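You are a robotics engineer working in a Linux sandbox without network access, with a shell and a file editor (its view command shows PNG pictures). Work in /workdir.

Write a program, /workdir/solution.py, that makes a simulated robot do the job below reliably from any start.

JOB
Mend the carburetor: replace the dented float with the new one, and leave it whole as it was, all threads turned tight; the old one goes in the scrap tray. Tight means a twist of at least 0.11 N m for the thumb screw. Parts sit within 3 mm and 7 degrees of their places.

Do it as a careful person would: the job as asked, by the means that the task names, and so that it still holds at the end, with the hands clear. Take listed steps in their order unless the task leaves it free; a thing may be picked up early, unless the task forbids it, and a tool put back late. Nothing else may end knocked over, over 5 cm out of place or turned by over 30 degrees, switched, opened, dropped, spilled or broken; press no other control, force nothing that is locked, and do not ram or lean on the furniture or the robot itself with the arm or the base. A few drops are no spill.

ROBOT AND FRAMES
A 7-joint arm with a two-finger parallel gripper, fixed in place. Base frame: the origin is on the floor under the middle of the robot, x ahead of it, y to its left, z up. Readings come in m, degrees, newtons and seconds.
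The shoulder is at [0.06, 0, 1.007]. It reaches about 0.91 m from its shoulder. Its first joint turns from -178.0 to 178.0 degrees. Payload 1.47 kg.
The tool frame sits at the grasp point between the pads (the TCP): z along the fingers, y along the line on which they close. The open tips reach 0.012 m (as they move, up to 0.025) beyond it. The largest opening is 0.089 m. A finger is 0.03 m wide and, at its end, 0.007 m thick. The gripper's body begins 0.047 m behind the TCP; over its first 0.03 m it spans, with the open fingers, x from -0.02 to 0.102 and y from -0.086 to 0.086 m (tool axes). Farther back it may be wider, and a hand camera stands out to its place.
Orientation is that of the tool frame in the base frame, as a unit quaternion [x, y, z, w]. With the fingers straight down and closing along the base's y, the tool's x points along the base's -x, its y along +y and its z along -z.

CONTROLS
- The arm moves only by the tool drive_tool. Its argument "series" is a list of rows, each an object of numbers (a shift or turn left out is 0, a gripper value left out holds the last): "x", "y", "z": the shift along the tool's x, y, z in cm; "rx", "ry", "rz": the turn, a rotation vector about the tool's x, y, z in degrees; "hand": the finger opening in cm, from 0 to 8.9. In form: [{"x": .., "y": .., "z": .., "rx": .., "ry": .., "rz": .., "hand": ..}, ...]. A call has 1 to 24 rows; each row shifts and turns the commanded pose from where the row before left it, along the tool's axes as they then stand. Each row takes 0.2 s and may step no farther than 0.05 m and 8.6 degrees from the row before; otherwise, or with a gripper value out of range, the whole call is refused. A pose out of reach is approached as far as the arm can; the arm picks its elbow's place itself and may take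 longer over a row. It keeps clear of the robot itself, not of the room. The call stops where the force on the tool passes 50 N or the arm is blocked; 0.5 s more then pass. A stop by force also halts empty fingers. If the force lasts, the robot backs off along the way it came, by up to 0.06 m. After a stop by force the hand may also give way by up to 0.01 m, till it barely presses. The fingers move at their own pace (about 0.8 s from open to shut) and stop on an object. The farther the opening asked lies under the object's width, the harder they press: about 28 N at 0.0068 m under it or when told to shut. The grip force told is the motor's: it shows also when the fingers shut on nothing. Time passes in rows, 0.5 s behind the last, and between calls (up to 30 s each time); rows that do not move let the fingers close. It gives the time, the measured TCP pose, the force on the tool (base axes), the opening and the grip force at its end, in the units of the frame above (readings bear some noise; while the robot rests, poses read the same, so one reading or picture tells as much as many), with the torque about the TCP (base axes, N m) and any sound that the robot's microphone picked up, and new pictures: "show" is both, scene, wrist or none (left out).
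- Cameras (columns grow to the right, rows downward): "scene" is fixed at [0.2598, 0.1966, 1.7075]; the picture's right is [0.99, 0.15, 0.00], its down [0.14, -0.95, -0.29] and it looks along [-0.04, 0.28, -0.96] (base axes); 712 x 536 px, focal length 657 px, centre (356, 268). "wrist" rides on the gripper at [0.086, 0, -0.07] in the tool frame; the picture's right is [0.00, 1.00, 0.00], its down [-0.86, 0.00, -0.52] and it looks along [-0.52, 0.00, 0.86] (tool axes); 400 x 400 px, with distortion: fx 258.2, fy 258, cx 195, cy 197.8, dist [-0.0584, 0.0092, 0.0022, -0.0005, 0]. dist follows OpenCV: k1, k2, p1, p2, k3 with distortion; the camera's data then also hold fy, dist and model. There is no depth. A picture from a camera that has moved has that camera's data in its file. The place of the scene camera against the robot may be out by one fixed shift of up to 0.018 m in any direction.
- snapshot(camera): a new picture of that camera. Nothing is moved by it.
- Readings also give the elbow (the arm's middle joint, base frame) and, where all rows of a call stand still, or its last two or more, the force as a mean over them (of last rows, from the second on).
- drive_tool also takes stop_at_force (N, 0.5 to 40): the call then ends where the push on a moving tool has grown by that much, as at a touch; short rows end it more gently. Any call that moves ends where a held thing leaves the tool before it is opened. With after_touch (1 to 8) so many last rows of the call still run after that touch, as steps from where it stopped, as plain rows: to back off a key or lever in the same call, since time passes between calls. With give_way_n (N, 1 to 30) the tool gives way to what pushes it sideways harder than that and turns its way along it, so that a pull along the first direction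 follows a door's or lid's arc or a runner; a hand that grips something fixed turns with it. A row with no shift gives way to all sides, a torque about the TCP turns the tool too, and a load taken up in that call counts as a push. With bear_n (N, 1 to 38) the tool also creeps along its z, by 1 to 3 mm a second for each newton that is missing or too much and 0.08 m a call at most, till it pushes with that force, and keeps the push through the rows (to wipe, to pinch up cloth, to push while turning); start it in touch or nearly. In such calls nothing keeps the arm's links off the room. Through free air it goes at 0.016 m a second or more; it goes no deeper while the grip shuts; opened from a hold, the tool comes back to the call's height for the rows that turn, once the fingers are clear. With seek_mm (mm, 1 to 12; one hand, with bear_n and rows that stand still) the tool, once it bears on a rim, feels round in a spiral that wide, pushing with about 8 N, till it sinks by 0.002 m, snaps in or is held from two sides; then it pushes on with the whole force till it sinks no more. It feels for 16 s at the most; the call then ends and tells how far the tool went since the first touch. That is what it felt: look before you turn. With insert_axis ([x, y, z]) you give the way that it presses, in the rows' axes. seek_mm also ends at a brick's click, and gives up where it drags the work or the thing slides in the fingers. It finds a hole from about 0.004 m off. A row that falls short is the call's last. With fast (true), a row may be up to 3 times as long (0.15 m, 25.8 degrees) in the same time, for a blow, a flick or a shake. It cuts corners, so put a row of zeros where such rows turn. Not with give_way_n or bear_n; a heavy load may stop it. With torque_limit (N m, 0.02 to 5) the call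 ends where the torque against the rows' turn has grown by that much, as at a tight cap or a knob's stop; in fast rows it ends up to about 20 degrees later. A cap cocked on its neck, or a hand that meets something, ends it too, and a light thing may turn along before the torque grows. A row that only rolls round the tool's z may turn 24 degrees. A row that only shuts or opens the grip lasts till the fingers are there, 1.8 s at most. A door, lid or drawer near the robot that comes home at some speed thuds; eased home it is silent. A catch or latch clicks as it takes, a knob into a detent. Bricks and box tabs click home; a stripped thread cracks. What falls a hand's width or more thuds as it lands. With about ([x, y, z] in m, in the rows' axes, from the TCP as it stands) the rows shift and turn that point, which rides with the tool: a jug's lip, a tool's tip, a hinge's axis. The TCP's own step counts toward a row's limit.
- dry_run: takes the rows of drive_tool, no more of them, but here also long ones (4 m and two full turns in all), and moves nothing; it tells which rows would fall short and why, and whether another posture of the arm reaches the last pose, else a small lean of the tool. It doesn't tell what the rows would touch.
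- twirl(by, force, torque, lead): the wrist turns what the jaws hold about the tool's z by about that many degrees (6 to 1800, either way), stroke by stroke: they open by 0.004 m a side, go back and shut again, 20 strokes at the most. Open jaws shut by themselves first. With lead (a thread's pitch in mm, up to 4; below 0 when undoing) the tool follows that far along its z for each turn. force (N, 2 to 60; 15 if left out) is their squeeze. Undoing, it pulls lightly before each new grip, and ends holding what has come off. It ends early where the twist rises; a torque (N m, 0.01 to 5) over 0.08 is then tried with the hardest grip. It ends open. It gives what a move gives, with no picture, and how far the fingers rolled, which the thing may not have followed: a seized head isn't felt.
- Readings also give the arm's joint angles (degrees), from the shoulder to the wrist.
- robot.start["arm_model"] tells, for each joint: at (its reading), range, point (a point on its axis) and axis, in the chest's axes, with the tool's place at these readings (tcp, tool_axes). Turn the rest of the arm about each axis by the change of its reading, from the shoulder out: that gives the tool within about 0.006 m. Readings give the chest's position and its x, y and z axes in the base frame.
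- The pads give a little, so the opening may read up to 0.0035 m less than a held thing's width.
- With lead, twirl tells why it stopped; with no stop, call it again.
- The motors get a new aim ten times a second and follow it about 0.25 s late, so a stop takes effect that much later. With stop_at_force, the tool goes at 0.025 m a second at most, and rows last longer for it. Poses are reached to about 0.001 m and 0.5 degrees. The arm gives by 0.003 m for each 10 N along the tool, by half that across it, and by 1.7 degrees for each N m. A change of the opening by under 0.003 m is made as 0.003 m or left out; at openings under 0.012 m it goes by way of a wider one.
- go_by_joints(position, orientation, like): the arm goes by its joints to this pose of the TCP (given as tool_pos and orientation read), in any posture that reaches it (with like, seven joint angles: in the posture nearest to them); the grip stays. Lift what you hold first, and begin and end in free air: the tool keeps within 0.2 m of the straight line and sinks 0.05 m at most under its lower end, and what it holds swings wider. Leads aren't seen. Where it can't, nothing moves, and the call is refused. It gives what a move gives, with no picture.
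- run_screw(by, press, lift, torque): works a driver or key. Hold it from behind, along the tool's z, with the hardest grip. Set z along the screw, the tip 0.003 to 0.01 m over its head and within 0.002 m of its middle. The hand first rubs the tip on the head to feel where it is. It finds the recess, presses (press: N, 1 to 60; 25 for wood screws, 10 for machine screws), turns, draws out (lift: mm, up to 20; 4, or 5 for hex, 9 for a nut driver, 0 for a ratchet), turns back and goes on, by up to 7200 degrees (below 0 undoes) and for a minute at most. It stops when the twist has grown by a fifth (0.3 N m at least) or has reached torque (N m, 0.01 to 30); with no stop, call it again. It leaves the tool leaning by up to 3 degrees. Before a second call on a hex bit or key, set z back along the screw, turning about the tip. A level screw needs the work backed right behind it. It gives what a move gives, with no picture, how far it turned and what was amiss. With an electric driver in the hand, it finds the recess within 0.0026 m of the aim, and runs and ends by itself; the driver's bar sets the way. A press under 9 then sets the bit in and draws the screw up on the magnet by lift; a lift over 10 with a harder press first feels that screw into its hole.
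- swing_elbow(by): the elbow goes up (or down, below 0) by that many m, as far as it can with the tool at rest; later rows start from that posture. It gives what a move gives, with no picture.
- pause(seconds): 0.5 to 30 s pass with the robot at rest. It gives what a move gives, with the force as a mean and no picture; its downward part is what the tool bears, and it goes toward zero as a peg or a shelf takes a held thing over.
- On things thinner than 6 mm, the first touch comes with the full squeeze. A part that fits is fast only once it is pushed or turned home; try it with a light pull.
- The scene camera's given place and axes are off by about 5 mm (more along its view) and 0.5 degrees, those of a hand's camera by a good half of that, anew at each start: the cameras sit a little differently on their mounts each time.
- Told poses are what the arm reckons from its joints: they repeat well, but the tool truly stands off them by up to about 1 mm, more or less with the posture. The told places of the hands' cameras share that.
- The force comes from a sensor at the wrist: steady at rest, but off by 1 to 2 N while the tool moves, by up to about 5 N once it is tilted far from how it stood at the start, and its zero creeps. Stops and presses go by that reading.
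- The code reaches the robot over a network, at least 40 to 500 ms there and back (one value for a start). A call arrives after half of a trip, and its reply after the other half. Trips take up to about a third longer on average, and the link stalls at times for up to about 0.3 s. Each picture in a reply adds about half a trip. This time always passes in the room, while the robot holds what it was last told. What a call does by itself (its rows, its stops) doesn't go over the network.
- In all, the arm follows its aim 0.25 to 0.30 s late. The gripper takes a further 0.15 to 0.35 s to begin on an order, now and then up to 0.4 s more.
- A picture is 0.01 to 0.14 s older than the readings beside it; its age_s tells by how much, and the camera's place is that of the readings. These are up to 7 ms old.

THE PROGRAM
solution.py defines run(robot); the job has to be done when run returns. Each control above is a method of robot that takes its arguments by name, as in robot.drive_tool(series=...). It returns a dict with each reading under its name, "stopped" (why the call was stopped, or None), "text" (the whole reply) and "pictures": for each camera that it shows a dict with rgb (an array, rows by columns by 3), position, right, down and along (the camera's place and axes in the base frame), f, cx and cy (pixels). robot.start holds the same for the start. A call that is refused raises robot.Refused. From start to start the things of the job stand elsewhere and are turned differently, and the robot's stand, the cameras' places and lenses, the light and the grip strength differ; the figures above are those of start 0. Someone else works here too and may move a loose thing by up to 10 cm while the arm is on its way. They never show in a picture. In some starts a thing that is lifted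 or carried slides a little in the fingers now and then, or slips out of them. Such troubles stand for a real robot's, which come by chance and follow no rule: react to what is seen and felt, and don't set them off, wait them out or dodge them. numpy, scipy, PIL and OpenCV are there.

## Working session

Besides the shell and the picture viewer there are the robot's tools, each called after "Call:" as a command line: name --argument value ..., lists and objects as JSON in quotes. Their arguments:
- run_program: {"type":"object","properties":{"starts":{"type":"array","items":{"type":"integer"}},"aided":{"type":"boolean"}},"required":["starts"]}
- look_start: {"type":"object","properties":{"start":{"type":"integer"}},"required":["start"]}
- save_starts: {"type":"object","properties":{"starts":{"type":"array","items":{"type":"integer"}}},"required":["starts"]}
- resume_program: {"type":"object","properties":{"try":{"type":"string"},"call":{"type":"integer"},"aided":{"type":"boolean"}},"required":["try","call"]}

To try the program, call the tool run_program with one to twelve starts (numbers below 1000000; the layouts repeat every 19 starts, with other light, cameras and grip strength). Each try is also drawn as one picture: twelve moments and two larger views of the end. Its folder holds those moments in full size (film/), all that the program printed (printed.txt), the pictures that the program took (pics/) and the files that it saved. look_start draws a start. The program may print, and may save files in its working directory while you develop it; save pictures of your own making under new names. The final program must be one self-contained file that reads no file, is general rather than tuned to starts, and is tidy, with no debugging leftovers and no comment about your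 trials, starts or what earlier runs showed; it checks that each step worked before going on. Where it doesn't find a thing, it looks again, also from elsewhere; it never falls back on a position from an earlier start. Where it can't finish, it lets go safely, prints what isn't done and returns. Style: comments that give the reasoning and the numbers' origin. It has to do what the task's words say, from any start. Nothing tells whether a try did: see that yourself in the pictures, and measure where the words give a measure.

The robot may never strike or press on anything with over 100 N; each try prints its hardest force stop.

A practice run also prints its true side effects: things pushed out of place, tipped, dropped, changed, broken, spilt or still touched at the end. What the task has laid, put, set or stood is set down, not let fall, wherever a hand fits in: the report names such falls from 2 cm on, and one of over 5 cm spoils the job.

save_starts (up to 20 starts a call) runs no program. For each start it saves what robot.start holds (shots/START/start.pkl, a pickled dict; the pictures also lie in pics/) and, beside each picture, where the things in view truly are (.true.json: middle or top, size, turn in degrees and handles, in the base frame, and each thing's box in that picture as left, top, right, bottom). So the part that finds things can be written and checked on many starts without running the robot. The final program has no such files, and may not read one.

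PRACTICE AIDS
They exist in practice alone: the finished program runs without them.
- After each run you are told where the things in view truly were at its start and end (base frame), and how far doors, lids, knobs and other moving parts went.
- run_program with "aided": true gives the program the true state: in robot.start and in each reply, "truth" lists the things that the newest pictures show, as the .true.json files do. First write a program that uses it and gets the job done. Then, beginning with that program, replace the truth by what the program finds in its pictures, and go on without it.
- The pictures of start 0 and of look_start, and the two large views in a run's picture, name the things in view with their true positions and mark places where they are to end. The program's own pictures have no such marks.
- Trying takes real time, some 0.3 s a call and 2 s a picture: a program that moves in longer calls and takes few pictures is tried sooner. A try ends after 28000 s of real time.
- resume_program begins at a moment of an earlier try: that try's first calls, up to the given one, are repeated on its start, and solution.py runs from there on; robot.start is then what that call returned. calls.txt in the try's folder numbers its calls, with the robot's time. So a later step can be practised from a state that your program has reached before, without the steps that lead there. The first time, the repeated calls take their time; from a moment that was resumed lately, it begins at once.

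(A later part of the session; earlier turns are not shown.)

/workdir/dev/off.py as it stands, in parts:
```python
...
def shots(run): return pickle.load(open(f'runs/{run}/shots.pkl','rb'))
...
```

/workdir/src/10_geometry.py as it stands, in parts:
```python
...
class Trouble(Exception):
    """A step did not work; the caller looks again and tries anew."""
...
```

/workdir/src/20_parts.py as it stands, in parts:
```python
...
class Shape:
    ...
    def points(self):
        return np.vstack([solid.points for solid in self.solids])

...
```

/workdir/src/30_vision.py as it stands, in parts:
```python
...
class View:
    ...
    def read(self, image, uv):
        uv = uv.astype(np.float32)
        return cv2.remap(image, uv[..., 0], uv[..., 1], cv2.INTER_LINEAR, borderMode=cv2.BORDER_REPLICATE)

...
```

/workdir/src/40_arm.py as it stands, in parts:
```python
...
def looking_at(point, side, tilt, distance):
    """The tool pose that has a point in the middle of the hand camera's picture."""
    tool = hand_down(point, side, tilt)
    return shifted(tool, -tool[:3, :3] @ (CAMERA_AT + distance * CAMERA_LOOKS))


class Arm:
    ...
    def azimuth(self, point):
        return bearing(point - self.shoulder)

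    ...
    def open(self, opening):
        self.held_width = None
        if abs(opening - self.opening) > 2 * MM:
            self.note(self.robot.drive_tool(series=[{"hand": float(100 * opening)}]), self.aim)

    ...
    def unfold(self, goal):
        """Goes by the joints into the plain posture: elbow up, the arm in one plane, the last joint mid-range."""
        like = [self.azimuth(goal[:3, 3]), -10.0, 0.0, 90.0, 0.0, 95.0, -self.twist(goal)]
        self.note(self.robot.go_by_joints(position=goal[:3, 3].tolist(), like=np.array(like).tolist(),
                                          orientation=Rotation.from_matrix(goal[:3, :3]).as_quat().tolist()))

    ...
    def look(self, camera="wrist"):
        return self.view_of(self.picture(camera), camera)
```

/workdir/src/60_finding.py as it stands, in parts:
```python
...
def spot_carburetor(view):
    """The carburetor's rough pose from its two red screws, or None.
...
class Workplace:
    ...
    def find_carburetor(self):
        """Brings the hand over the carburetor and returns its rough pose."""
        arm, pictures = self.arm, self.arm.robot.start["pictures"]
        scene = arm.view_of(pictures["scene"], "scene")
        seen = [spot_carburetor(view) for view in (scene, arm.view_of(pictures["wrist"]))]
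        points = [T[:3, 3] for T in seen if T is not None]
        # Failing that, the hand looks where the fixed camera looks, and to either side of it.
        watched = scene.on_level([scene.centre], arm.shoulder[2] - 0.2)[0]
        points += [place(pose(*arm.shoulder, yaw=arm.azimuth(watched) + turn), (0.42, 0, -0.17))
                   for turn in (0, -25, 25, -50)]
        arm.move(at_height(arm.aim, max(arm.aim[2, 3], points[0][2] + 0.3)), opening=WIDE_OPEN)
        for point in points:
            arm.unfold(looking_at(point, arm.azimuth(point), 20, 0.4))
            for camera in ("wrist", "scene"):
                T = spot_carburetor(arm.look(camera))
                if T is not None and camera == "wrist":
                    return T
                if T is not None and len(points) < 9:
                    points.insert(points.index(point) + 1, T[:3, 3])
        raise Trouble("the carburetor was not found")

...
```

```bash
        """Moves a part that has just been laid bare; the open body is measured in the same views."""
        views = [self.look_at(self.body.pose[:3, 3], twist, 15, 0.2) for twist in (-70, 0, 70)]
        self.refit(self.body, views, LEVEL)
        thing.pose = self.body.pose @ seat.offset
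        self.refit(thing, views)
        self.bring(thing, goal)


def run(robot):
    repair = Repair(Arm(robot))
    steps = repair.steps()
    try:
        while steps:
            steps[0][1]()
            steps.pop(0)
    except (Trouble, robot.Refused) as trouble:
        print(f"Stopped: {trouble}. Not done: {'; '.join(name for name, _ in steps)}.")
    repair.travel(repair.above(repair.arm.aim, 0.12))
EOF
python3 - <<'EOF'
s=open('/workdir/src/10_geometry.py').read()
s=s.replace('''

# ----''','''

class Cramped(Trouble):
    """In its present grip the part cannot be put where it should go."""


class Lost(Trouble):
    """A thing was not found anywhere."""


# ----''',1)
open('/workdir/src/10_geometry.py','w').write(s)
s=open('/workdir/src/20_parts.py').read()
s=s.replace('''
# The baffle is a bar''','''# Heights of the head's middle: tight and standing on its thread's start (over the body), parked (over the bench).
SCREW_TIGHT_Z, SCREW_START_Z, SCREW_PARKED_Z = 18 * MM, 24.5 * MM, 30 * MM
SCREW_PITCH = 1 * MM
# Half as much again as the 0.11 N m that the job asks for, as a margin for the torque sensor's noise.
TIGHT = 0.17

# The baffle is a bar''')
s=s.replace('''

def float_shape''','''BAFFLE_HOME = pose(0, -24 * MM, 6.6 * MM)


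def float_shape''')
s=s.replace('''OLD_FLOAT = float_shape("dented float", "brown")
''','''OLD_FLOAT = float_shape("dented float", "brown")
FLOAT_HOME = pose(0, -33.6 * MM, -19.2 * MM)
''')
open('/workdir/src/20_parts.py','w').write(s)
s=open('/workdir/src/30_vision.py').read()
s=s.replace("LOOSE = ","LEVEL = np.array([0.02, 0.02, 0.01, 1e-4, 1e-4, 0.5])\nLOOSE = ")
s=s.replace('''    def pixel_size(''','''    def colour_at(self, shape, T):
        """How much of a shape's colour shows where it would be in the pose T."""
        points = shape.solids[0].points
        inner = place(T, (points + 2 * points.mean(axis=0)) / 3)
        return np.clip(self.read(self.cue(shape.cue), self.project(inner)[None]), 0, 1).mean()

    def pixel_size(''')
s=s.replace('''in space.

    Returns it with the number of matches that bear it out and the heights of their spots."""''','''in space."""''')
s=s.replace("        return np.eye(4), 0, np.zeros(0)\n",'        raise Trouble("the pictures are too plain to calibrate the hand camera")\n')
s=s.replace('''their lengths, their angle's cosine, the spot's height."""''','''the shorter and longer one's length, their angle's cosine."""''')
s=s.replace("np.maximum(s, t), cos, p[:, 2] + s * a[:, 2]","np.maximum(s, t), cos").replace("miss, near, far, cos, _ = meet","miss, near, far, cos = meet")
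a=s.index("    miss, *_, heights")
s=s[:a]+"    return frame(turn_matrix(correction[3:]), correction[:3])\n"
open('/workdir/src/30_vision.py','w').write(s)
EOF
cat > dev/debug.py <<'EOF'


# ======== development logging (not in the final build) ========
import pickle as _pk, time as _tm, traceback as _tb, os as _os
_LOG=open('log.txt','w'); _S={'n':0,'clock':0,'pics':[],'truth':{},'work':None,'depth':0}
np.set_printoptions(precision=1,suppress=True,linewidth=220)
def _log(*a): print(f"{_S['n']:4d} {_S['clock']:6.1f}"+'  '*_S['depth'],*a,file=_LOG,flush=True)
def _d(T,ref=None):
    if T is None: return 'None'
    w=_S['work']
    if ref is None: ref=w.bench.frame if w and w.bench else np.eye(4)
    T=inverse(ref)@T; return '[%.1f %.1f %.1f | %.1f %.1f %.1f]'%(*(T[:3,3]*1000),*Rotation.from_matrix(T[:3,:3]).as_euler('ZYX',degrees=True))
class _Proxy:
    def __init__(s,r): s.r=r; s.start=r.start; s.Refused=r.Refused
    def __getattr__(s,name):
        def call(**kw):
            o=getattr(s.r,name)(**kw); _S['n']+=1; _S['clock']=o.get('clock',_S['clock'])
            if name=='snapshot':
                a=_S['work'].arm; p=o['pictures'][kw['camera']]
                _S['pics'].append(dict(pic=p,tool=a.tool,w=a.opening,cam=kw['camera'],truth=o.get('truth'),n=_S['n'],tag=_S.get('step',''),fits=[]))
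                t=o.get('truth'); t=t['things'] if isinstance(t,dict) else t
                _S['truth']=t or []
                _log('PIC',len(_S['pics'])-1)
            elif name=='dry_run': _log('dry',o['text'][:300])
            else:
                T=frame(Rotation.from_quat(o['orientation']).as_matrix(),o['tool_pos'])
                _log(name[:5],len(kw.get('series',[])),{k:v for k,v in kw.items() if k not in('series','position','orientation','like')} or '',_d(T),'F',o['contact_force'],'w',o['grip_width'],'J7',o['joint angles'][6],(o['stopped'] or '')[:90],
                     {k:v for k,v in o.items() if k not in('clock','tool_pos','orientation','contact_force','grip_width','joint angles','stopped','text','pictures','truth','elbow','chest position','chest axes','mean force')+(('ft_torque','grip_force') if name!='twirl' else ())} or '')
            return o
        return call
def _truth(thing):
    w=_S['work']; nm={'baffle':'bowl baffle'}.get(thing.shape.name,thing.shape.name)
    c=[x for x in _S['truth'] if x['name']==nm and 'centre' in x]
    if not c or not w.bench or thing.pose is None: return ''
    x=min(c,key=lambda x:np.linalg.norm(np.array(x['centre'])-thing.pose[:3,3]))
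    T=w.pose_of(thing); m=place(T,(thing.shape.points.min(0)+thing.shape.points.max(0))/2)
    return 'TRUTH-est %s yaw %.0f tilt %s'%((np.array(x['centre'])-m)@w.bench.frame[:3,:3]*1000,wrap(x['yaw']-bearing(w.bench.frame[:3,0])),x.get('tilt'))
def _wrap(cls,name,after=None):
    f=getattr(cls,name)
    def g(self,*a,**k):
        lab=name+' '+' '.join(x.shape.name if isinstance(x,Thing) else type(x).__name__ for x in a if isinstance(x,(Thing,Seat,Bin,Parking)))
        if after is None: _log('>',lab); _S['step']=lab
        _S['depth']+=1; t=_tm.process_time()
        try: r=f(self,*a,**k)
        except Exception as e:
            _S['depth']-=1
            if not hasattr(e,'told'): _log('!!',lab,type(e).__name__,e); e.told=1
            raise
        _S['depth']-=1
        if after: _log('=',lab,after(self,r,*a),'cpu %.1f'%(_tm.process_time()-t) if _tm.process_time()-t>.5 else '')
        return r
    setattr(cls,name,g)
_fit0=fit
def fit(shape,T,views,*a,**k):
    f=_fit0(shape,T,views,*a,**k); _S['last']=f; return f
def _mark(views,thing,T):
    for p in _S['pics'][-len(views):]: p['fits'].append((thing.shape.name,T))
def _f(f): return 'sup %.2f seen %.2f'%(f.support,f.seen)
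for _n in ('bring','pick','put','check','locate','recover','survey','unscrew','screw_in'): _wrap(Repair,_n)
_wrap(Repair,'refit',lambda s,r,t,v,*a:(_mark(v,t,_S['last'].pose),f"{r} {_d(_S['last'].pose)} {_f(_S['last'])} {_truth(t)}")[1])
_wrap(Repair,'regard',lambda s,r,v:(_mark([v],s.held,s.arm.tool@s.in_hand),f"{_d(s.in_hand,np.eye(4))} taken {_d(s.as_taken,np.eye(4))} {_f(_S['last'])} {_truth(s.held)}")[1])
_wrap(Repair,'search',lambda s,r,t,*a:' '.join(_d(f.pose)+'%.2f'%merit(f) for f in r[:2]))
_wrap(Repair,'recognise',lambda s,r,t,p,v:(r is not None and _mark(v,t,r),f"{_d(r)} {_f(_S['last'])}")[1])
_wrap(Repair,'plan',lambda s,r,t,g:f"grip {_d(r[0].tool,np.eye(4))} cost {r[0].cost}+{r[1].cost:.0f} tool {_d(r[1].pose@r[0].tool)} open {r[1].opening} -> {type(r[2]).__name__}")
_run0=run
def _save():
    w=_S['work']; _pk.dump(dict(pics=_S['pics'],correction=w.arm.correction,wood=w.arm.wood,C=w.bench.frame if w.bench else None),open('shots.pkl','wb'))
_steps0=Repair.steps
RESUME=None
def _steps(self):
    _S['work']=self; out=[]; L=_steps0(self); first=0
    if RESUME:
        st=_pk.load(open(RESUME,'rb')); first=st['k']; _S['n']=st['n']
        self.arm.correction,self.arm.wood=st['correction'],st['wood']
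        b=self.bench=Bench.__new__(Bench); b.__dict__.update(st['bench']); b.bulk=[Solid(place(b.frame,c)) for c in b.BULK]; b.fixed=b.heights=b.fixed.astype(np.float32)
        for t,x in zip(self.things+[self.body],st['things']): t.__dict__.update(x)
    for k,(name,f) in enumerate(L):
        def g(f=f,k=k,name=name):
            if k:
                _pk.dump(dict(k=k,n=_S['n'],correction=self.arm.correction,wood=self.arm.wood,bench={a:v for a,v in self.bench.__dict__.items() if a not in('bulk','heights')},things=[{a:v for a,v in t.__dict__.items() if a!='shape'} for t in self.things+[self.body]]),open(f'state{k}.pkl','wb'))
            _log('#### STEP',k,name); f()
            if k==0: _log('cal',_d(self.arm.correction,np.eye(4)),'C',_d(self.body.pose,np.eye(4)),[(t.shape.name,_d(t.pose)) for t in (self.tray,self.block,self.new_float)])
        out.append((name,g))
    return out[first:LAST]
LAST=None
Repair.steps=_steps
def run(robot):
    try: _run0(_Proxy(robot))
    except Exception: _log(_tb.format_exc()); print(_tb.format_exc()[-600:])
    finally: _save()
EOF
cat > dev/build.sh <<'EOF'
#!/bin/bash
# usage: build.sh [final] | build.sh [python lines appended]
cd /workdir
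python3 - "$@" <<'P'
import sys,glob
s='\n\n'.join(open(f).read().strip('\n')+'\n' for f in sorted(glob.glob('src/[0-9]*.py')))
s=s.replace('"""\n\n\nimport','"""\n\nimport')
if sys.argv[1:]!=['final']: s+=open('dev/debug.py').read()+'\n'.join(sys.argv[1:])+'\n'
open('solution.py','w').write(s); compile(s,'solution.py','exec'); print(len(s.split('\n')),'lines')
P
EOF
chmod +x dev/build.sh; dev/build.sh
cat > dev/t8.py <<'EOF'
exec(open('dev/dims.py').read())
for n in range(19):
    st=pickle.load(open(f'shots/{n}/start.pkl','rb')); out=[]
    import json; tj=json.load(open(glob.glob(f'shots/{n}/**/*scene*.true.json',recursive=True)[0])); tj=tj['things'] if isinstance(tj,dict) else tj
    h=[x for x in tj if x['name']=='air horn']
    for cam in('scene','wrist'):
        p=st['pictures'][cam]; T=spot_carburetor(View(p,bench_colour([p]),camera_pose(p)))
        out.append(None if T is None else desc(T,pose(*h[0]['centre'][:2],.835,h[0]['yaw']) if h else np.eye(4))[:4].round())
    print(n,*out)
EOF
python3 dev/t8.py
```

```text
1607 lines
0 [  4.  16. -11.  -0.] [ 7.  4. -9. -0.]
1 None [-0. -5.  4. -0.]
2 [-0.  8. -7. -0.] [ 3. -1. -6.  0.]
3 [-5.  1. -7.  1.] None
4 [-7. 24. -8.  1.] [ 2. -3.  1. -1.]
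5 [-3.  1. -7.  0.] None
6 [-4. 20.  1. -0.] None
7 [ 19.  -6. -23.   1.] [ -6.   8. -15.  -1.]
8 [-18.  -6.  -6.   0.] None
9 [ 1. -6. -4.  0.] [ 1. -4. -0. -0.]
10 [  9. -13.   3.   0.] None
11 [-1. 15. -7.  0.] [  2.  10. -11.   1.]
12 [ -5. -10.  -4.   0.] [ 2. -3. -4.  0.]
13 [13.  3. -9. -0.] [-3. -1. -3. -0.]
14 [14. -4. -3. -0.] [-1.  2.  1.  0.]
15 [  2. -15.  -4.  -0.] None
16 [ 1.  6. -9.  0.] [ -3.   2. -13.  -0.]
17 [12. -3.  1. -0.] [-3. -4.  6. -1.]
18 [ -4.  -5. -11.  -0.] [ 2.  2. -8. -0.]
```

```bash
cd /workdir && python3 - <<'EOF'
s=open('src/60_finding.py').read()
a=s.index("        for point in points:\n            arm.unfold"); b=s.index('        raise Trouble("the carburetor was not found")')
s=s[:a]+'''        for _ in range(len(points)):
            point = points.pop(0)
            arm.unfold(looking_at(point, arm.azimuth(point), 20, 0.4))
            T = spot_carburetor(arm.look())
            if T is not None:
                return T
            # The arm may have been in the fixed camera's way before.
            T = spot_carburetor(arm.look("scene"))
            if T is not None and np.linalg.norm(T[:3, 3] - point) > 0.05:
                points.insert(0, T[:3, 3])
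'''+s[b:]
open('src/60_finding.py','w').write(s)
EOF
dev/build.sh; wc -l src/*
```

```text
1609 lines
  109 src/10_geometry.py
  162 src/20_parts.py
  319 src/30_vision.py
  122 src/40_arm.py
  165 src/50_room.py
  224 src/60_finding.py
  358 src/70_handling.py
   48 src/80_job.py
 1507 total
```

Call:
run_program --starts '[1]' --aided true

```text
start 1: the program ran to its end; ended at 817 s after 222 calls; force stops 0; side effects: none; picture: runs/010_start1/film.png
truly, at the start (base frame, m): new float middle [0.496, -0.225, 0.73], turned 178.0 degrees; air horn middle [0.466, -0.07, 0.854], turned -90.0 degrees; thumb screw middle [0.426, -0.02, 0.843], turned -90.0 degrees; thumb screw middle [0.426, -0.12, 0.843], turned -90.0 degrees; scrap top [0.563, 0.122, 0.724], turned -90.0 degrees; screw block middle [0.56, -0.24, 0.729], turned -90.0 degrees; scrap tray middle [0.563, 0.122, 0.734], turned -90.0 degrees; leaflet middle [0.765, -0.072, 0.853], turned -87.0 degrees
truly, at the end (base frame, m): new float middle [0.496, -0.225, 0.73], turned 178.0 degrees; bowl baffle middle [0.411, 0.114, 0.731], turned -90.0 degrees; air horn middle [0.373, -0.316, 0.739], turned -90.0 degrees; thumb screw middle [0.561, -0.218, 0.74], turned 76.0 degrees; thumb screw middle [0.561, -0.263, 0.74], turned 121.0 degrees; dented float middle [0.439, -0.07, 0.816], turned -90.0 degrees; scrap top [0.563, 0.122, 0.724], turned -90.0 degrees; coil lead middle [0.492, -0.474, 0.816]; lead boot middle [0.368, -0.445, 0.729], turned -91.0 degrees; lead boot middle [0.482, -0.54, 0.865], turned -90.0 degrees; lead boot middle [0.4, -0.511, 0.729], turned 0.0 degrees; screw block middle [0.56, -0.24, 0.729], turned -90.0 degrees; lead boot middle [0.301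, -0.566, 0.729], turned 0.0 degrees
Stopped: there is no room to take the dented float. Not done: put the dented float in the tray; fit the new float; put the baffle back; put the air horn back; tighten the first screw; tighten the second screw.
```

```bash
cd /workdir && cut -c1-200 runs/010_start1/log.txt | grep -v "PIC" | sed -n '1,135p'
```

```text
   0    0.0 #### STEP 0 find the carburetor
   0    0.0 > survey 
   1    1.3   drive 3  [387.1 -58.2 1139.8 | 180.0 0.1 180.0] F [0.1, 0.1, 0.2] w 0.0888 J7 -156.1  {"joints allow a turn about the tool's z of": [360.0, -60.0]}
   2    5.4   go_by 0  [481.1 -72.9 1136.9 | -9.9 -20.1 179.9] F [-0.1, 0.2, -0.1] w 0.0888 J7 10.9  
   4    6.5   drive 2  [457.9 -70.9 1101.5 | -9.8 -25.0 -179.9] F [0.3, 0.3, 0.4] w 0.0888 J7 13.6  {"joints allow a turn about the tool's z of": [220.0, -220.0]}
   6    8.0   drive 4  [501.1 -78.7 981.1 | -10.1 0.2 -179.9] F [-0.4, -0.6, 0.5] w 0.0888 J7 2.1  {"joints allow a turn about the tool's z of": [170.0, -180.0]}
   8   10.5   drive 9  [477.4 -57.1 954.4 | 60.1 -0.2 -179.7] F [-0.3, -0.4, 0.0] w 0.0888 J7 -63.7  {"joints allow a turn about the tool's z of": [240.0, -150.0]}
  10   12.0   drive 4  [458.3 -91.1 1002.1 | 59.9 -25.1 179.6] F [0.1, -0.1, 0.5] w 0.0888 J7 -81.9  {"joints allow a turn about the tool's z of": [270.0, -150.0]}
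  12   14.9   drive 11  [466.9 -70.3 965.3 | 124.9 -10.2 -179.6] F [0.2, -0.6, 0.3] w 0.0888 J7 -135.9  {"joints allow a turn about the tool's z of": [310.0, -90.0]}
  14   19.5   drive 19  [445.9 -68.7 983.0 | -10.1 -25.0 -179.9] F [0.0, 0.1, -0.1] w 0.0888 J7 5.5  {"joints allow a turn about the tool's z of": [220.0, -220.0]}
  16   22.0   drive 9  [464.4 -46.1 953.1 | -80.1 -25.1 180.0] F [-0.3, 0.2, 0.0] w 0.0888 J7 94.6  {"joints allow a turn about the tool's z of": [140.0, -270.0]}
  18   23.5   drive 4  [476.2 -115.5 998.3 | -80.0 0.1 -179.9] F [-0.5, -0.3, 0.5] w 0.0888 J7 62.5  {"joints allow a turn about the tool's z of": [110.0, -240.0]}
  20   26.2   drive 10  [466.5 -75.1 965.8 | -145.4 -9.8 179.8] F [-0.1, -0.1, 0.1] w 0.0888 J7 139.2  {"joints allow a turn about the tool's z of": [30.0, -310.0]}
  21   26.2   = search scrap tray [-188.6 94.7 -115.0 | 179.7 0.0 0.0]0.85 [-14.4 300.3 -115.0 | -122.0 -0.0 0.0]0.23 cpu 0.7
  21   26.2   = search screw block [170.2 94.2 -115.0 | 179.9 0.0 0.0]1.00 [143.9 274.7 -115.0 | 164.3 0.0 0.0]0.57 cpu 0.5
  21   26.2   = search new float [151.1 31.4 -104.7 | -90.6 -0.0 0.0]0.62 [148.1 32.5 -104.7 | -105.3 -0.0 0.0]0.53 cpu 1.2
  21   26.2 cal [-2.8 0.6 7.8 | -0.3 0.3 -0.3] C [465.9 -71.0 834.4 | -89.7 0.0 0.0] [('scrap tray', '[-188.6 94.7 -115.0 | 179.7 0.0 0.0]'), ('screw block', '[170.2 94.2 -115.0 | 179.9 0.0 0.0]'), ('
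  21   26.2 #### STEP 1 take out the first screw
  21   26.2 > locate screw block
  22   35.9   drive 17  [160.3 72.4 22.8 | 63.8 -24.9 -180.0] F [0.0, 0.5, 0.1] w 0.0888 J7 11.4  {"joints allow a turn about the tool's z of": [220.0, -220.0]}
  23   35.9   = search screw block [170.3 93.3 -115.0 | 180.0 0.0 0.0]1.00 [193.3 -87.1 -115.0 | 90.1 0.0 -0.0]0.16 cpu 0.6
  24   38.6   drive 5  [159.5 72.5 202.6 | 64.2 -24.9 -179.9] F [0.5, 0.4, -0.1] w 0.0888 J7 -3.7  {"joints allow a turn about the tool's z of": [210.0, -170.0]}
  25   41.6   drive 12  [87.7 165.7 202.6 | 139.0 -5.0 179.7] F [-0.3, -0.2, 0.5] w 0.0888 J7 -59.4  {"joints allow a turn about the tool's z of": [240.0, -130.0]}
  27   46.2   drive 19  [191.6 88.5 202.3 | -11.3 -5.2 -179.8] F [0.1, 0.1, 0.1] w 0.0888 J7 77.6  {"joints allow a turn about the tool's z of": [100.0, -260.0]}
  28   47.8   drive 5  [190.9 88.6 22.5 | -11.1 -5.1 179.9] F [0.2, 0.0, 0.4] w 0.0888 J7 81.8  {"joints allow a turn about the tool's z of": [100.0, -280.0]}
  29   47.8     = search screw block [170.3 93.3 -115.0 | 180.0 0.0 0.0]1.00 [193.3 -87.1 -115.0 | 90.1 0.0 -0.0]0.16 cpu 0.6
  29   47.8   = recognise screw block [170.4 93.0 -115.0 | 179.9 0.0 0.0] sup 1.00 seen 1.00 cpu 0.9
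  29   47.8 > bring thumb screw Seat
  29   47.8   = plan thumb screw Seat grip [-0.0 0.0 17.1 | 180.0 0.0 180.0] cost 0.0+2 tool [50.0 -40.0 35.1 | 30.0 0.0 180.0] open 0.032 -> Seat 
  29   47.8   > pick thumb screw
  30   52.0     drive 6  [50.4 -39.5 85.7 | 30.0 0.2 -179.9] F [0.2, -0.1, 0.5] w 0.0888 J7 37.9  {"joints allow a turn about the tool's z of": [140.0, -220.0]}
  31   54.4     drive 1  [50.4 -40.4 84.8 | 30.0 0.2 -179.9] F [0.1, 0.0, 0.4] w 0.0324 J7 37.8  {"joints allow a turn about the tool's z of": [140.0, -220.0]}
  32   54.4     = refit thumb screw True [50.0 -40.0 18.0 | -166.9 0.0 0.0] sup 0.76 seen 0.89 TRUTH-est [-1.2 -0.1  0.6] yaw -0 tilt 0 
  33   55.6     drive 2  [49.6 -40.3 42.8 | 30.1 0.2 -179.9] F [0.3, 0.0, 0.3] w 0.0324 J7 38.6  {"joints allow a turn about the tool's z of": [140.0, -220.0]}
  34   56.6     drive 2 {'stop_at_force': 5} [49.7 -40.5 35.0 | 30.0 -0.1 179.8] F [0.1, 0.1, 0.6] w 0.0324 J7 39.5  {"joints allow a turn about the tool's z of": [140.0, -210.0]}
  35   56.6     = refit thumb screw True [49.9 -40.4 18.0 | -142.2 -0.0 -0.0] sup 0.89 seen 0.76 TRUTH-est [-1.1  0.3  0.6] yaw -0 tilt 0 
  36   58.1     drive 1  [49.7 -39.8 35.0 | 30.1 -0.2 179.9] F [1.7, 0.5, 0.3] w 0.0199 J7 39.5  {"joints allow a turn about the tool's z of": [140.0, -210.0]}
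  36   58.1     > unscrew thumb screw
  37  123.0       twirl 0 {'by': -1800, 'force': 30, 'lead': -1.0} [49.1 -40.1 37.1 | -140.4 0.2 179.4] F [0.2, -0.2, 0.2] w 0.0293 J7 -146.2  {'ft_torque': [0.05, 0.03, -0.01], 'grip_force': 0.1, 'fi
  38  197.5       twirl 0 {'by': -1800, 'force': 30, 'lead': -1.0} [48.5 -40.5 39.0 | -130.4 -0.5 179.6] F [-0.1, -0.3, 0.4] w 0.0293 J7 -155.7  {'ft_torque': [0.05, -0.01, 0.0], 'grip_force': 0.2, 'f
  39  228.8       twirl 0 {'by': -1800, 'force': 30, 'lead': -1.0} [49.1 -40.3 45.3 | -130.2 -0.7 -179.9] F [0.4, -0.1, 0.2] w 0.0199 J7 -155.3 it has come off its thread and is still held {'ft_torque
  40  230.2     drive 4 {'stop_at_force': 14} [49.4 -39.5 57.4 | -130.1 -0.6 -179.9] F [0.2, -0.3, 0.4] w 0.0199 J7 -155.0  {"joints allow a turn about the tool's z of": [330.0, -20.0]}
  40  230.2   > put Seat
  41  231.2     drive 1  [49.3 -39.8 69.2 | -130.2 -0.6 -179.9] F [0.2, 0.0, 0.1] w 0.0199 J7 -154.6  {"joints allow a turn about the tool's z of": [340.0, -20.0]}
  42  236.2     drive 22  [193.0 94.2 69.7 | 59.9 0.1 -179.8] F [0.2, -0.3, 0.5] w 0.0199 J7 -6.7  {"joints allow a turn about the tool's z of": [210.0, -180.0]}
  43  237.6     drive 4  [192.8 94.3 -14.6 | 60.0 0.1 -179.9] F [0.4, -0.3, 0.3] w 0.0199 J7 -9.5  {"joints allow a turn about the tool's z of": [210.0, -210.0]}
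  44  237.6     = regard  [-0.7 0.7 17.2 | 180.0 1.6 -180.0] taken [-0.7 0.0 17.1 | 180.0 0.0 180.0] sup 0.09 seen 0.66 TRUTH-est [-244.1 -132.7   50.4] yaw -0 tilt 0 
  44  237.6     = refit screw block True [170.7 93.0 -115.0 | -179.9 0.0 0.0] sup 1.00 seen 0.87 TRUTH-est [-1.2  0.3  0.7] yaw -0 tilt 0 
  45  238.9     drive 2  [192.3 93.6 -41.8 | 60.0 -1.7 179.9] F [-0.4, -0.2, 0.2] w 0.0199 J7 -10.5  {"joints allow a turn about the tool's z of": [210.0, -210.0]}
  46  239.9     drive 2 {'stop_at_force': 5} [192.8 93.3 -48.1 | 60.2 -1.6 179.9] F [0.4, -0.2, 0.6] w 0.0199 J7 -11.6  {"joints allow a turn about the tool's z of": [210.0, -210.0]}
  47  239.9     = regard  [-0.7 0.6 16.8 | -180.0 -3.0 -180.0] taken [-0.7 0.0 17.1 | 180.0 0.0 180.0] sup 0.87 seen 0.63 TRUTH-est [-244.8 -133.1   83.5] yaw -0 tilt 0 
  47  239.9     = refit screw block True [170.7 93.1 -115.0 | -179.8 0.0 0.0] sup 0.91 seen 0.59 TRUTH-est [-1.2  0.2  0.7] yaw -0 tilt 0 
  48  240.9     drive 1 {'stop_at_force': 8} [193.2 94.3 -47.9 | 60.1 3.1 -179.9] F [0.3, -0.2, 0.3] w 0.0199 J7 -10.8  {"joints allow a turn about the tool's z of": [210.0, -210.0]}
  49  245.4     drive 21 {'stop_at_force': 3} [193.3 95.4 -68.3 | 60.1 3.1 -179.9] F [0.0, -0.2, 1.2] w 0.0199 J7 -11.4 stopped in row 20: the force on the tool changed by as much as was asked; the co
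  50  246.6     drive 1  [193.3 95.4 -68.4 | 60.1 3.1 -179.9] F [0.1, 0.0, 0.6] w 0.0324 J7 -11.4  {"joints allow a turn about the tool's z of": [210.0, -210.0]}
  51  252.1     drive 24 {'stop_at_force': 14} [193.6 95.8 28.4 | 60.1 3.1 -179.9] F [0.1, -0.4, 0.2] w 0.0324 J7 -8.2  {"joints allow a turn about the tool's z of": [200.0, -180.0]}
  52  255.5     drive 14 {'stop_at_force': 14} [193.4 95.6 83.7 | 60.1 3.1 -179.9] F [0.2, -0.3, 0.0] w 0.0324 J7 -6.7  {"joints allow a turn about the tool's z of": [200.0, -180.0]}
  52  255.5   > check thumb screw Seat
  53  258.2     drive 10  [181.8 94.6 -14.1 | -2.9 -12.2 -179.9] F [0.3, -0.1, 0.4] w 0.0324 J7 59.7  {"joints allow a turn about the tool's z of": [140.0, -260.0]}
  55  262.4     drive 17  [199.6 84.2 -15.2 | 127.2 -12.0 179.8] F [0.3, -0.1, 0.4] w 0.0324 J7 -83.3  {"joints allow a turn about the tool's z of": [280.0, -140.0]}
  56  262.4     = refit screw block True [171.0 93.1 -115.0 | -179.7 0.0 0.0] sup 0.98 seen 0.91 TRUTH-est [-1.5  0.2  0.7] yaw -0 tilt 0 
  56  262.4     = refit thumb screw True [193.6 93.6 -85.8 | -112.9 -0.0 0.0] sup 0.61 seen 1.00 TRUTH-est [-1.1  0.5  1.5] yaw -149 tilt 0 
  56  262.4 #### STEP 2 take out the second screw
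  56  262.4 > bring thumb screw Seat
  56  262.4   = plan thumb screw Seat grip [0.0 0.0 17.1 | 0.0 0.0 180.0] cost 0.0+1 tool [-50.0 -40.0 35.1 | 60.0 0.0 180.0] open 0.032 -> Seat 
  56  262.4   > pick thumb screw
  57  264.1     drive 3  [199.4 83.7 85.2 | 127.1 -12.1 179.8] F [0.0, 0.0, 0.4] w 0.0324 J7 -78.6  {"joints allow a turn about the tool's z of": [280.0, -100.0]}
  58  266.8     drive 10  [-49.7 -40.4 85.2 | 60.0 -0.1 179.8] F [0.1, -0.1, 0.5] w 0.0324 J7 23.6  {"joints allow a turn about the tool's z of": [160.0, -210.0]}
  59  266.8     = refit thumb screw True [-49.9 -39.0 18.0 | 49.4 -0.0 -0.0] sup 0.71 seen 0.92 TRUTH-est [-1.3 -0.6  0.6] yaw -0 tilt 0 
  60  268.1     drive 2  [-49.8 -39.5 42.7 | 60.0 -0.1 179.8] F [0.3, -0.1, 0.4] w 0.0324 J7 24.0  {"joints allow a turn about the tool's z of": [190.0, -210.0]}
  61  269.1     drive 2 {'stop_at_force': 5} [-50.0 -39.1 34.8 | 60.0 -0.1 179.8] F [0.1, -0.4, 0.5] w 0.0324 J7 24.2  {"joints allow a turn about the tool's z of": [190.0, -200.0]}
  62  269.1     = refit thumb screw True [-50.1 -39.3 18.0 | 45.7 -0.0 -0.0] sup 0.87 seen 0.76 TRUTH-est [-1.1 -0.3  0.6] yaw -0 tilt 0 
  63  270.6     drive 1  [-50.6 -38.5 35.1 | 60.2 0.1 -179.7] F [1.9, 2.3, 0.5] w 0.0199 J7 23.6  {"joints allow a turn about the tool's z of": [190.0, -200.0]}
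  63  270.6     > unscrew thumb screw
  64  335.6       twirl 0 {'by': -1800, 'force': 30, 'lead': -1.0} [-51.1 -39.5 37.3 | -120.0 0.0 -179.5] F [0.0, -0.4, 0.9] w 0.0293 J7 -149.8  {'ft_torque': [0.06, 0.02, 0.0], 'grip_force': 0.0, 'fi
  65  410.2       twirl 0 {'by': -1800, 'force': 30, 'lead': -1.0} [-51.2 -39.5 39.4 | -109.8 0.6 -179.8] F [-0.2, -0.3, 0.2] w 0.0293 J7 -158.9  {'ft_torque': [0.05, -0.01, 0.0], 'grip_force': 0.0, '
  66  441.2       twirl 0 {'by': -1800, 'force': 30, 'lead': -1.0} [-51.5 -39.2 44.8 | -109.8 0.6 -179.9] F [0.2, -0.2, 0.4] w 0.0199 J7 -158.7 it has come off its thread and is still held {'ft_torque
  67  442.6     drive 4 {'stop_at_force': 14} [-51.4 -39.7 58.0 | -109.8 0.6 -179.9] F [0.2, -0.3, 0.0] w 0.0199 J7 -158.4  {"joints allow a turn about the tool's z of": [360.0, -20.0]}
  67  442.6   > put Seat
  68  443.8     drive 2  [-52.1 -39.1 100.9 | -109.8 0.6 -179.9] F [0.4, -0.3, 0.2] w 0.0199 J7 -157.8  {"joints allow a turn about the tool's z of": [360.0, -20.0]}
  69  449.2     drive 24  [133.8 82.6 99.8 | 61.3 0.1 179.9] F [0.2, -0.3, 0.4] w 0.0199 J7 1.4  {"joints allow a turn about the tool's z of": [180.0, -180.0]}
  70  450.3     drive 2  [149.1 93.7 99.9 | 45.1 0.2 179.9] F [0.0, -0.6, 0.4] w 0.0199 J7 14.9  {"joints allow a turn about the tool's z of": [190.0, -200.0]}
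  71  451.9     drive 5  [148.3 93.3 -13.9 | 45.4 -0.1 -179.9] F [0.4, -0.4, 0.6] w 0.0199 J7 11.3  {"joints allow a turn about the tool's z of": [190.0, -230.0]}
  72  451.9     = regard  [-0.2 0.7 17.7 | 0.0 0.8 180.0] taken [-0.2 0.0 17.1 | 0.0 0.0 180.0] sup 0.97 seen 0.64 TRUTH-est [-0.2  1.6  2.2] yaw 166 tilt 1 
  72  451.9     = refit screw block True [170.6 93.5 -115.0 | -179.8 0.0 0.0] sup 1.00 seen 0.86 TRUTH-est [-1.1 -0.3  0.7] yaw -0 tilt 0 
  73  453.2     drive 2  [148.3 93.9 -41.3 | 45.3 0.7 -179.8] F [0.3, -0.3, 0.4] w 0.0199 J7 10.1  {"joints allow a turn about the tool's z of": [190.0, -230.0]}
  74  454.2     drive 2 {'stop_at_force': 5} [148.4 94.0 -47.5 | 45.3 0.8 -179.8] F [0.1, -0.1, 0.4] w 0.0199 J7 9.9  {"joints allow a turn about the tool's z of": [190.0, -230.0]}
  75  454.2     = regard  [-0.2 0.6 17.1 | 0.0 2.3 180.0] taken [-0.2 0.0 17.1 | 0.0 0.0 180.0] sup 0.19 seen 0.61 TRUTH-est [-0.1  0.9  2.2] yaw 166 tilt 0 
  75  454.2     = refit screw block True [170.4 93.2 -115.0 | -179.8 0.0 0.0] sup 0.89 seen 0.61 TRUTH-est [-1.   0.1  0.7] yaw -0 tilt 0 
  76  455.1     drive 1 {'stop_at_force': 8} [148.3 94.2 -47.1 | 45.3 2.0 179.9] F [0.2, -0.5, 0.3] w 0.0199 J7 9.9  {"joints allow a turn about the tool's z of": [190.0, -230.0]}
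  77  459.9     drive 21 {'stop_at_force': 3} [148.2 94.1 -68.8 | 45.3 2.0 179.9] F [0.1, -0.5, 1.2] w 0.0199 J7 9.2 stopped in row 21: the force on the tool changed by as much as was asked; the comma
  78  461.1     drive 1  [148.2 94.0 -68.8 | 45.3 2.0 179.9] F [0.0, -0.8, 0.7] w 0.0324 J7 9.2  {"joints allow a turn about the tool's z of": [190.0, -230.0]}
  79  462.2     drive 2 {'stop_at_force': 14} [148.0 93.9 -64.0 | 45.3 2.0 179.9] F [0.0, -0.5, 0.4] w 0.0324 J7 9.4  {"joints allow a turn about the tool's z of": [190.0, -230.0]}
  79  462.2   > check thumb screw Seat
  80  463.3     drive 2  [148.1 93.1 -14.7 | 45.3 2.0 179.9] F [0.0, -0.5, 0.5] w 0.0324 J7 11.2  {"joints allow a turn about the tool's z of": [190.0, -230.0]}
  81  465.5     drive 8  [137.1 92.5 -14.9 | 0.8 -11.7 179.9] F [0.1, 0.1, 0.5] w 0.0324 J7 65.5  {"joints allow a turn about the tool's z of": [140.0, -260.0]}
  83  469.8     drive 17  [156.3 84.8 -15.0 | 131.2 -11.7 -179.8] F [0.2, -0.3, 0.6] w 0.0324 J7 -82.0  {"joints allow a turn about the tool's z of": [280.0, -140.0]}
  84  469.8     = refit screw block True [170.5 93.3 -115.0 | -179.8 0.0 0.0] sup 0.97 seen 0.73 TRUTH-est [-1.  -0.1  0.7] yaw -0 tilt 0 
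  84  469.8     = refit thumb screw True [149.1 93.8 -85.2 | 38.9 0.0 -0.0] sup 0.62 seen 1.00 TRUTH-est [-1.6  0.6  0.9] yaw 166 tilt 0 
  84  469.8 #### STEP 3 lift off the air horn
  84  469.8 > bring air horn Parking
  84  469.8   = plan air horn Parking grip [0.0 31.0 39.6 | 0.0 0.0 180.0] cost 0.0+4 tool [0.0 31.0 39.6 | 0.0 0.0 180.0] open 0.06 -> Parking 
  84  469.8   > pick air horn
  85  471.6     drive 3  [156.6 84.3 88.9 | 130.9 -11.9 -179.8] F [0.0, -0.8, 0.5] w 0.0324 J7 -77.7  {"joints allow a turn about the tool's z of": [260.0, -100.0]}
  86  475.8     drive 18  [0.4 30.8 89.9 | 0.0 -0.1 -179.9] F [-0.1, -0.2, 0.9] w 0.0324 J7 80.4  {"joints allow a turn about the tool's z of": [90.0, -250.0]}
  87  477.2     drive 1  [0.4 30.9 90.3 | 0.1 0.4 -179.9] F [0.0, -0.4, 0.2] w 0.0604 J7 79.8  {"joints allow a turn about the tool's z of": [90.0, -250.0]}
  88  477.2     = refit air horn True [-0.6 -0.2 0.0 | 0.1 0.0 0.0] sup 0.94 seen 0.92 TRUTH-est [-0.4  0.3  1.3] yaw -0 tilt 0 
  89  478.5     drive 2  [-0.7 31.1 45.6 | 0.1 -0.1 179.8] F [0.0, -0.4, 0.7] w 0.0604 J7 80.7  {"joints allow a turn about the tool's z of": [90.0, -250.0]}
  90  479.5     drive 2 {'stop_at_force': 5} [-0.7 31.1 39.9 | 0.1 -0.1 179.9] F [0.1, -0.4, 0.5] w 0.0604 J7 80.7  {"joints allow a turn about the tool's z of": [90.0, -250.0]}
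  91  479.5     = refit air horn True [-0.8 -0.0 0.0 | 0.1 0.0 0.0] sup 0.70 seen 0.88 TRUTH-est [-0.2  0.2  1.3] yaw -0 tilt 0 
  92  481.4     drive 1  [-0.8 31.2 40.2 | 0.0 0.0 179.8] F [-1.8, -0.5, 2.2] w 0.048 J7 80.6  {"joints allow a turn about the tool's z of": [90.0, -250.0]}
  93  482.8     drive 4 {'stop_at_force': 14} [-0.3 31.6 54.7 | 0.0 0.1 -179.9] F [-0.1, -0.6, -3.8] w 0.048 J7 80.5  {"joints allow a turn about the tool's z of": [90.0, -250.0]}
  93  482.8   > put Parking
  94  483.8     drive 1  [-0.6 31.3 66.7 | 0.0 0.2 180.0] F [0.4, -0.6, -3.2] w 0.048 J7 80.4  {"joints allow a turn about the tool's z of": [90.0, -250.0]}
  95  486.6     drive 11  [244.8 -64.1 66.1 | 0.0 0.1 179.9] F [-0.2, -0.3, -3.4] w 0.048 J7 46.0  {"joints allow a turn about the tool's z of": [130.0, -220.0]}
  96  488.2     drive 5  [244.4 -64.3 -35.1 | 0.0 0.1 179.9] F [0.4, -0.4, -3.5] w 0.048 J7 42.7  {"joints allow a turn about the tool's z of": [170.0, -230.0]}
  97  488.2     = regard  [-0.6 31.5 40.3 | -0.0 -0.5 -179.8] taken [-0.0 31.0 40.3 | 0.0 0.0 180.0] sup 0.47 seen 0.84 TRUTH-est [-0.4  0.8  1.6] yaw -0 tilt 0 
  98  489.6     drive 2  [245.0 -63.8 -62.5 | 0.1 -0.4 179.6] F [0.2, -0.3, -3.3] w 0.048 J7 42.2  {"joints allow a turn about the tool's z of": [170.0, -260.0]}
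  99  490.6     drive 2 {'stop_at_force': 5} [245.2 -63.5 -69.0 | 0.0 -0.3 179.8] F [-0.3, -0.4, -3.6] w 0.048 J7 41.7  {"joints allow a turn about the tool's z of": [170.0, -260.0]}
 100  490.6     = regard  [-0.5 31.3 40.1 | -0.0 -0.4 -179.9] taken [-0.0 31.0 40.3 | 0.0 0.0 180.0] sup 0.47 seen 0.85 TRUTH-est [-0.4  0.8  1.3] yaw -0 tilt 0 
 101  491.7     drive 1 {'stop_at_force': 8} [245.3 -63.4 -68.8 | 0.0 -0.3 179.8] F [-0.2, -0.2, -3.5] w 0.048 J7 41.7  {"joints allow a turn about the tool's z of": [170.0, -260.0]}
 102  493.9     drive 9 {'stop_at_force': 3} [245.2 -63.3 -74.3 | 0.0 -0.2 179.8] F [-0.2, -0.6, -2.2] w 0.048 J7 41.3 stopped in row 8: the force on the tool changed by as much as was asked; the comm
 103  495.1     drive 1  [245.2 -63.3 -74.2 | 0.0 -0.2 179.8] F [-0.3, -0.4, 0.4] w 0.0595 J7 41.3  {"joints allow a turn about the tool's z of": [170.0, -260.0]}
 104  495.9     drive 1 {'stop_at_force': 14} [245.3 -63.5 -73.4 | 0.0 -0.2 179.8] F [-0.1, -0.3, 0.7] w 0.0595 J7 41.3  {"joints allow a turn about the tool's z of": [170.0, -260.0]}
 104  495.9   > check air horn Parking
 105  497.3     drive 3  [245.0 -64.2 25.6 | 0.0 -0.2 179.9] F [0.4, -0.5, 0.2] w 0.0595 J7 45.2  {"joints allow a turn about the tool's z of": [130.0, -220.0]}
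 106  498.9     drive 5  [246.9 -96.1 24.6 | -20.7 -12.0 -179.7] F [0.2, 0.1, 0.4] w 0.0595 J7 81.2  {"joints allow a turn about the tool's z of": [90.0, -250.0]}
 108  503.1     drive 17  [244.1 -92.7 24.8 | 109.2 -12.2 179.8] F [0.3, 0.0, 0.3] w 0.0595 J7 -83.0  {"joints allow a turn about the tool's z of": [260.0, -90.0]}
 109  503.1     = refit air horn True [245.7 -94.4 -115.1 | 0.2 -0.0 0.0] sup 0.97 seen 0.98 TRUTH-est [-1.2  0.3  1.4] yaw -0 tilt 0 
 109  503.1 #### STEP 4 lift out the baffle
 110  506.8 drive 13  [-9.9 -1.9 101.2 | 9.8 -15.0 180.0] F [0.0, -0.4, 0.1] w 0.0595 J7 83.5  {"joints allow a turn about the tool's z of": [150.0, -260.0]}
 112  509.4 drive 9  [-2.1 -9.0 102.1 | 79.7 -15.0 179.7] F [0.0, 0.3, 0.1] w 0.0595 J7 -0.2  {"joints allow a turn about the tool's z of": [220.0, -220.0]}
 114  512.1 drive 9  [7.9 -4.8 101.7 | 149.7 -15.1 179.9] F [0.1, -0.7, 0.7] w 0.0595 J7 -84.4  {"joints allow a turn about the tool's z of": [260.0, -90.0]}
 115  512.1 = refit carburetor body True [0.0 0.0 -0.0 | 0.0 0.0 0.0] sup 0.92 seen 0.95  
 115  512.1 = refit baffle True [0.1 -24.4 6.6 | -0.1 0.0 0.0] sup 0.81 seen 1.00 TRUTH-est [-1.2  0.5  1.1] yaw -0 tilt 0 
```

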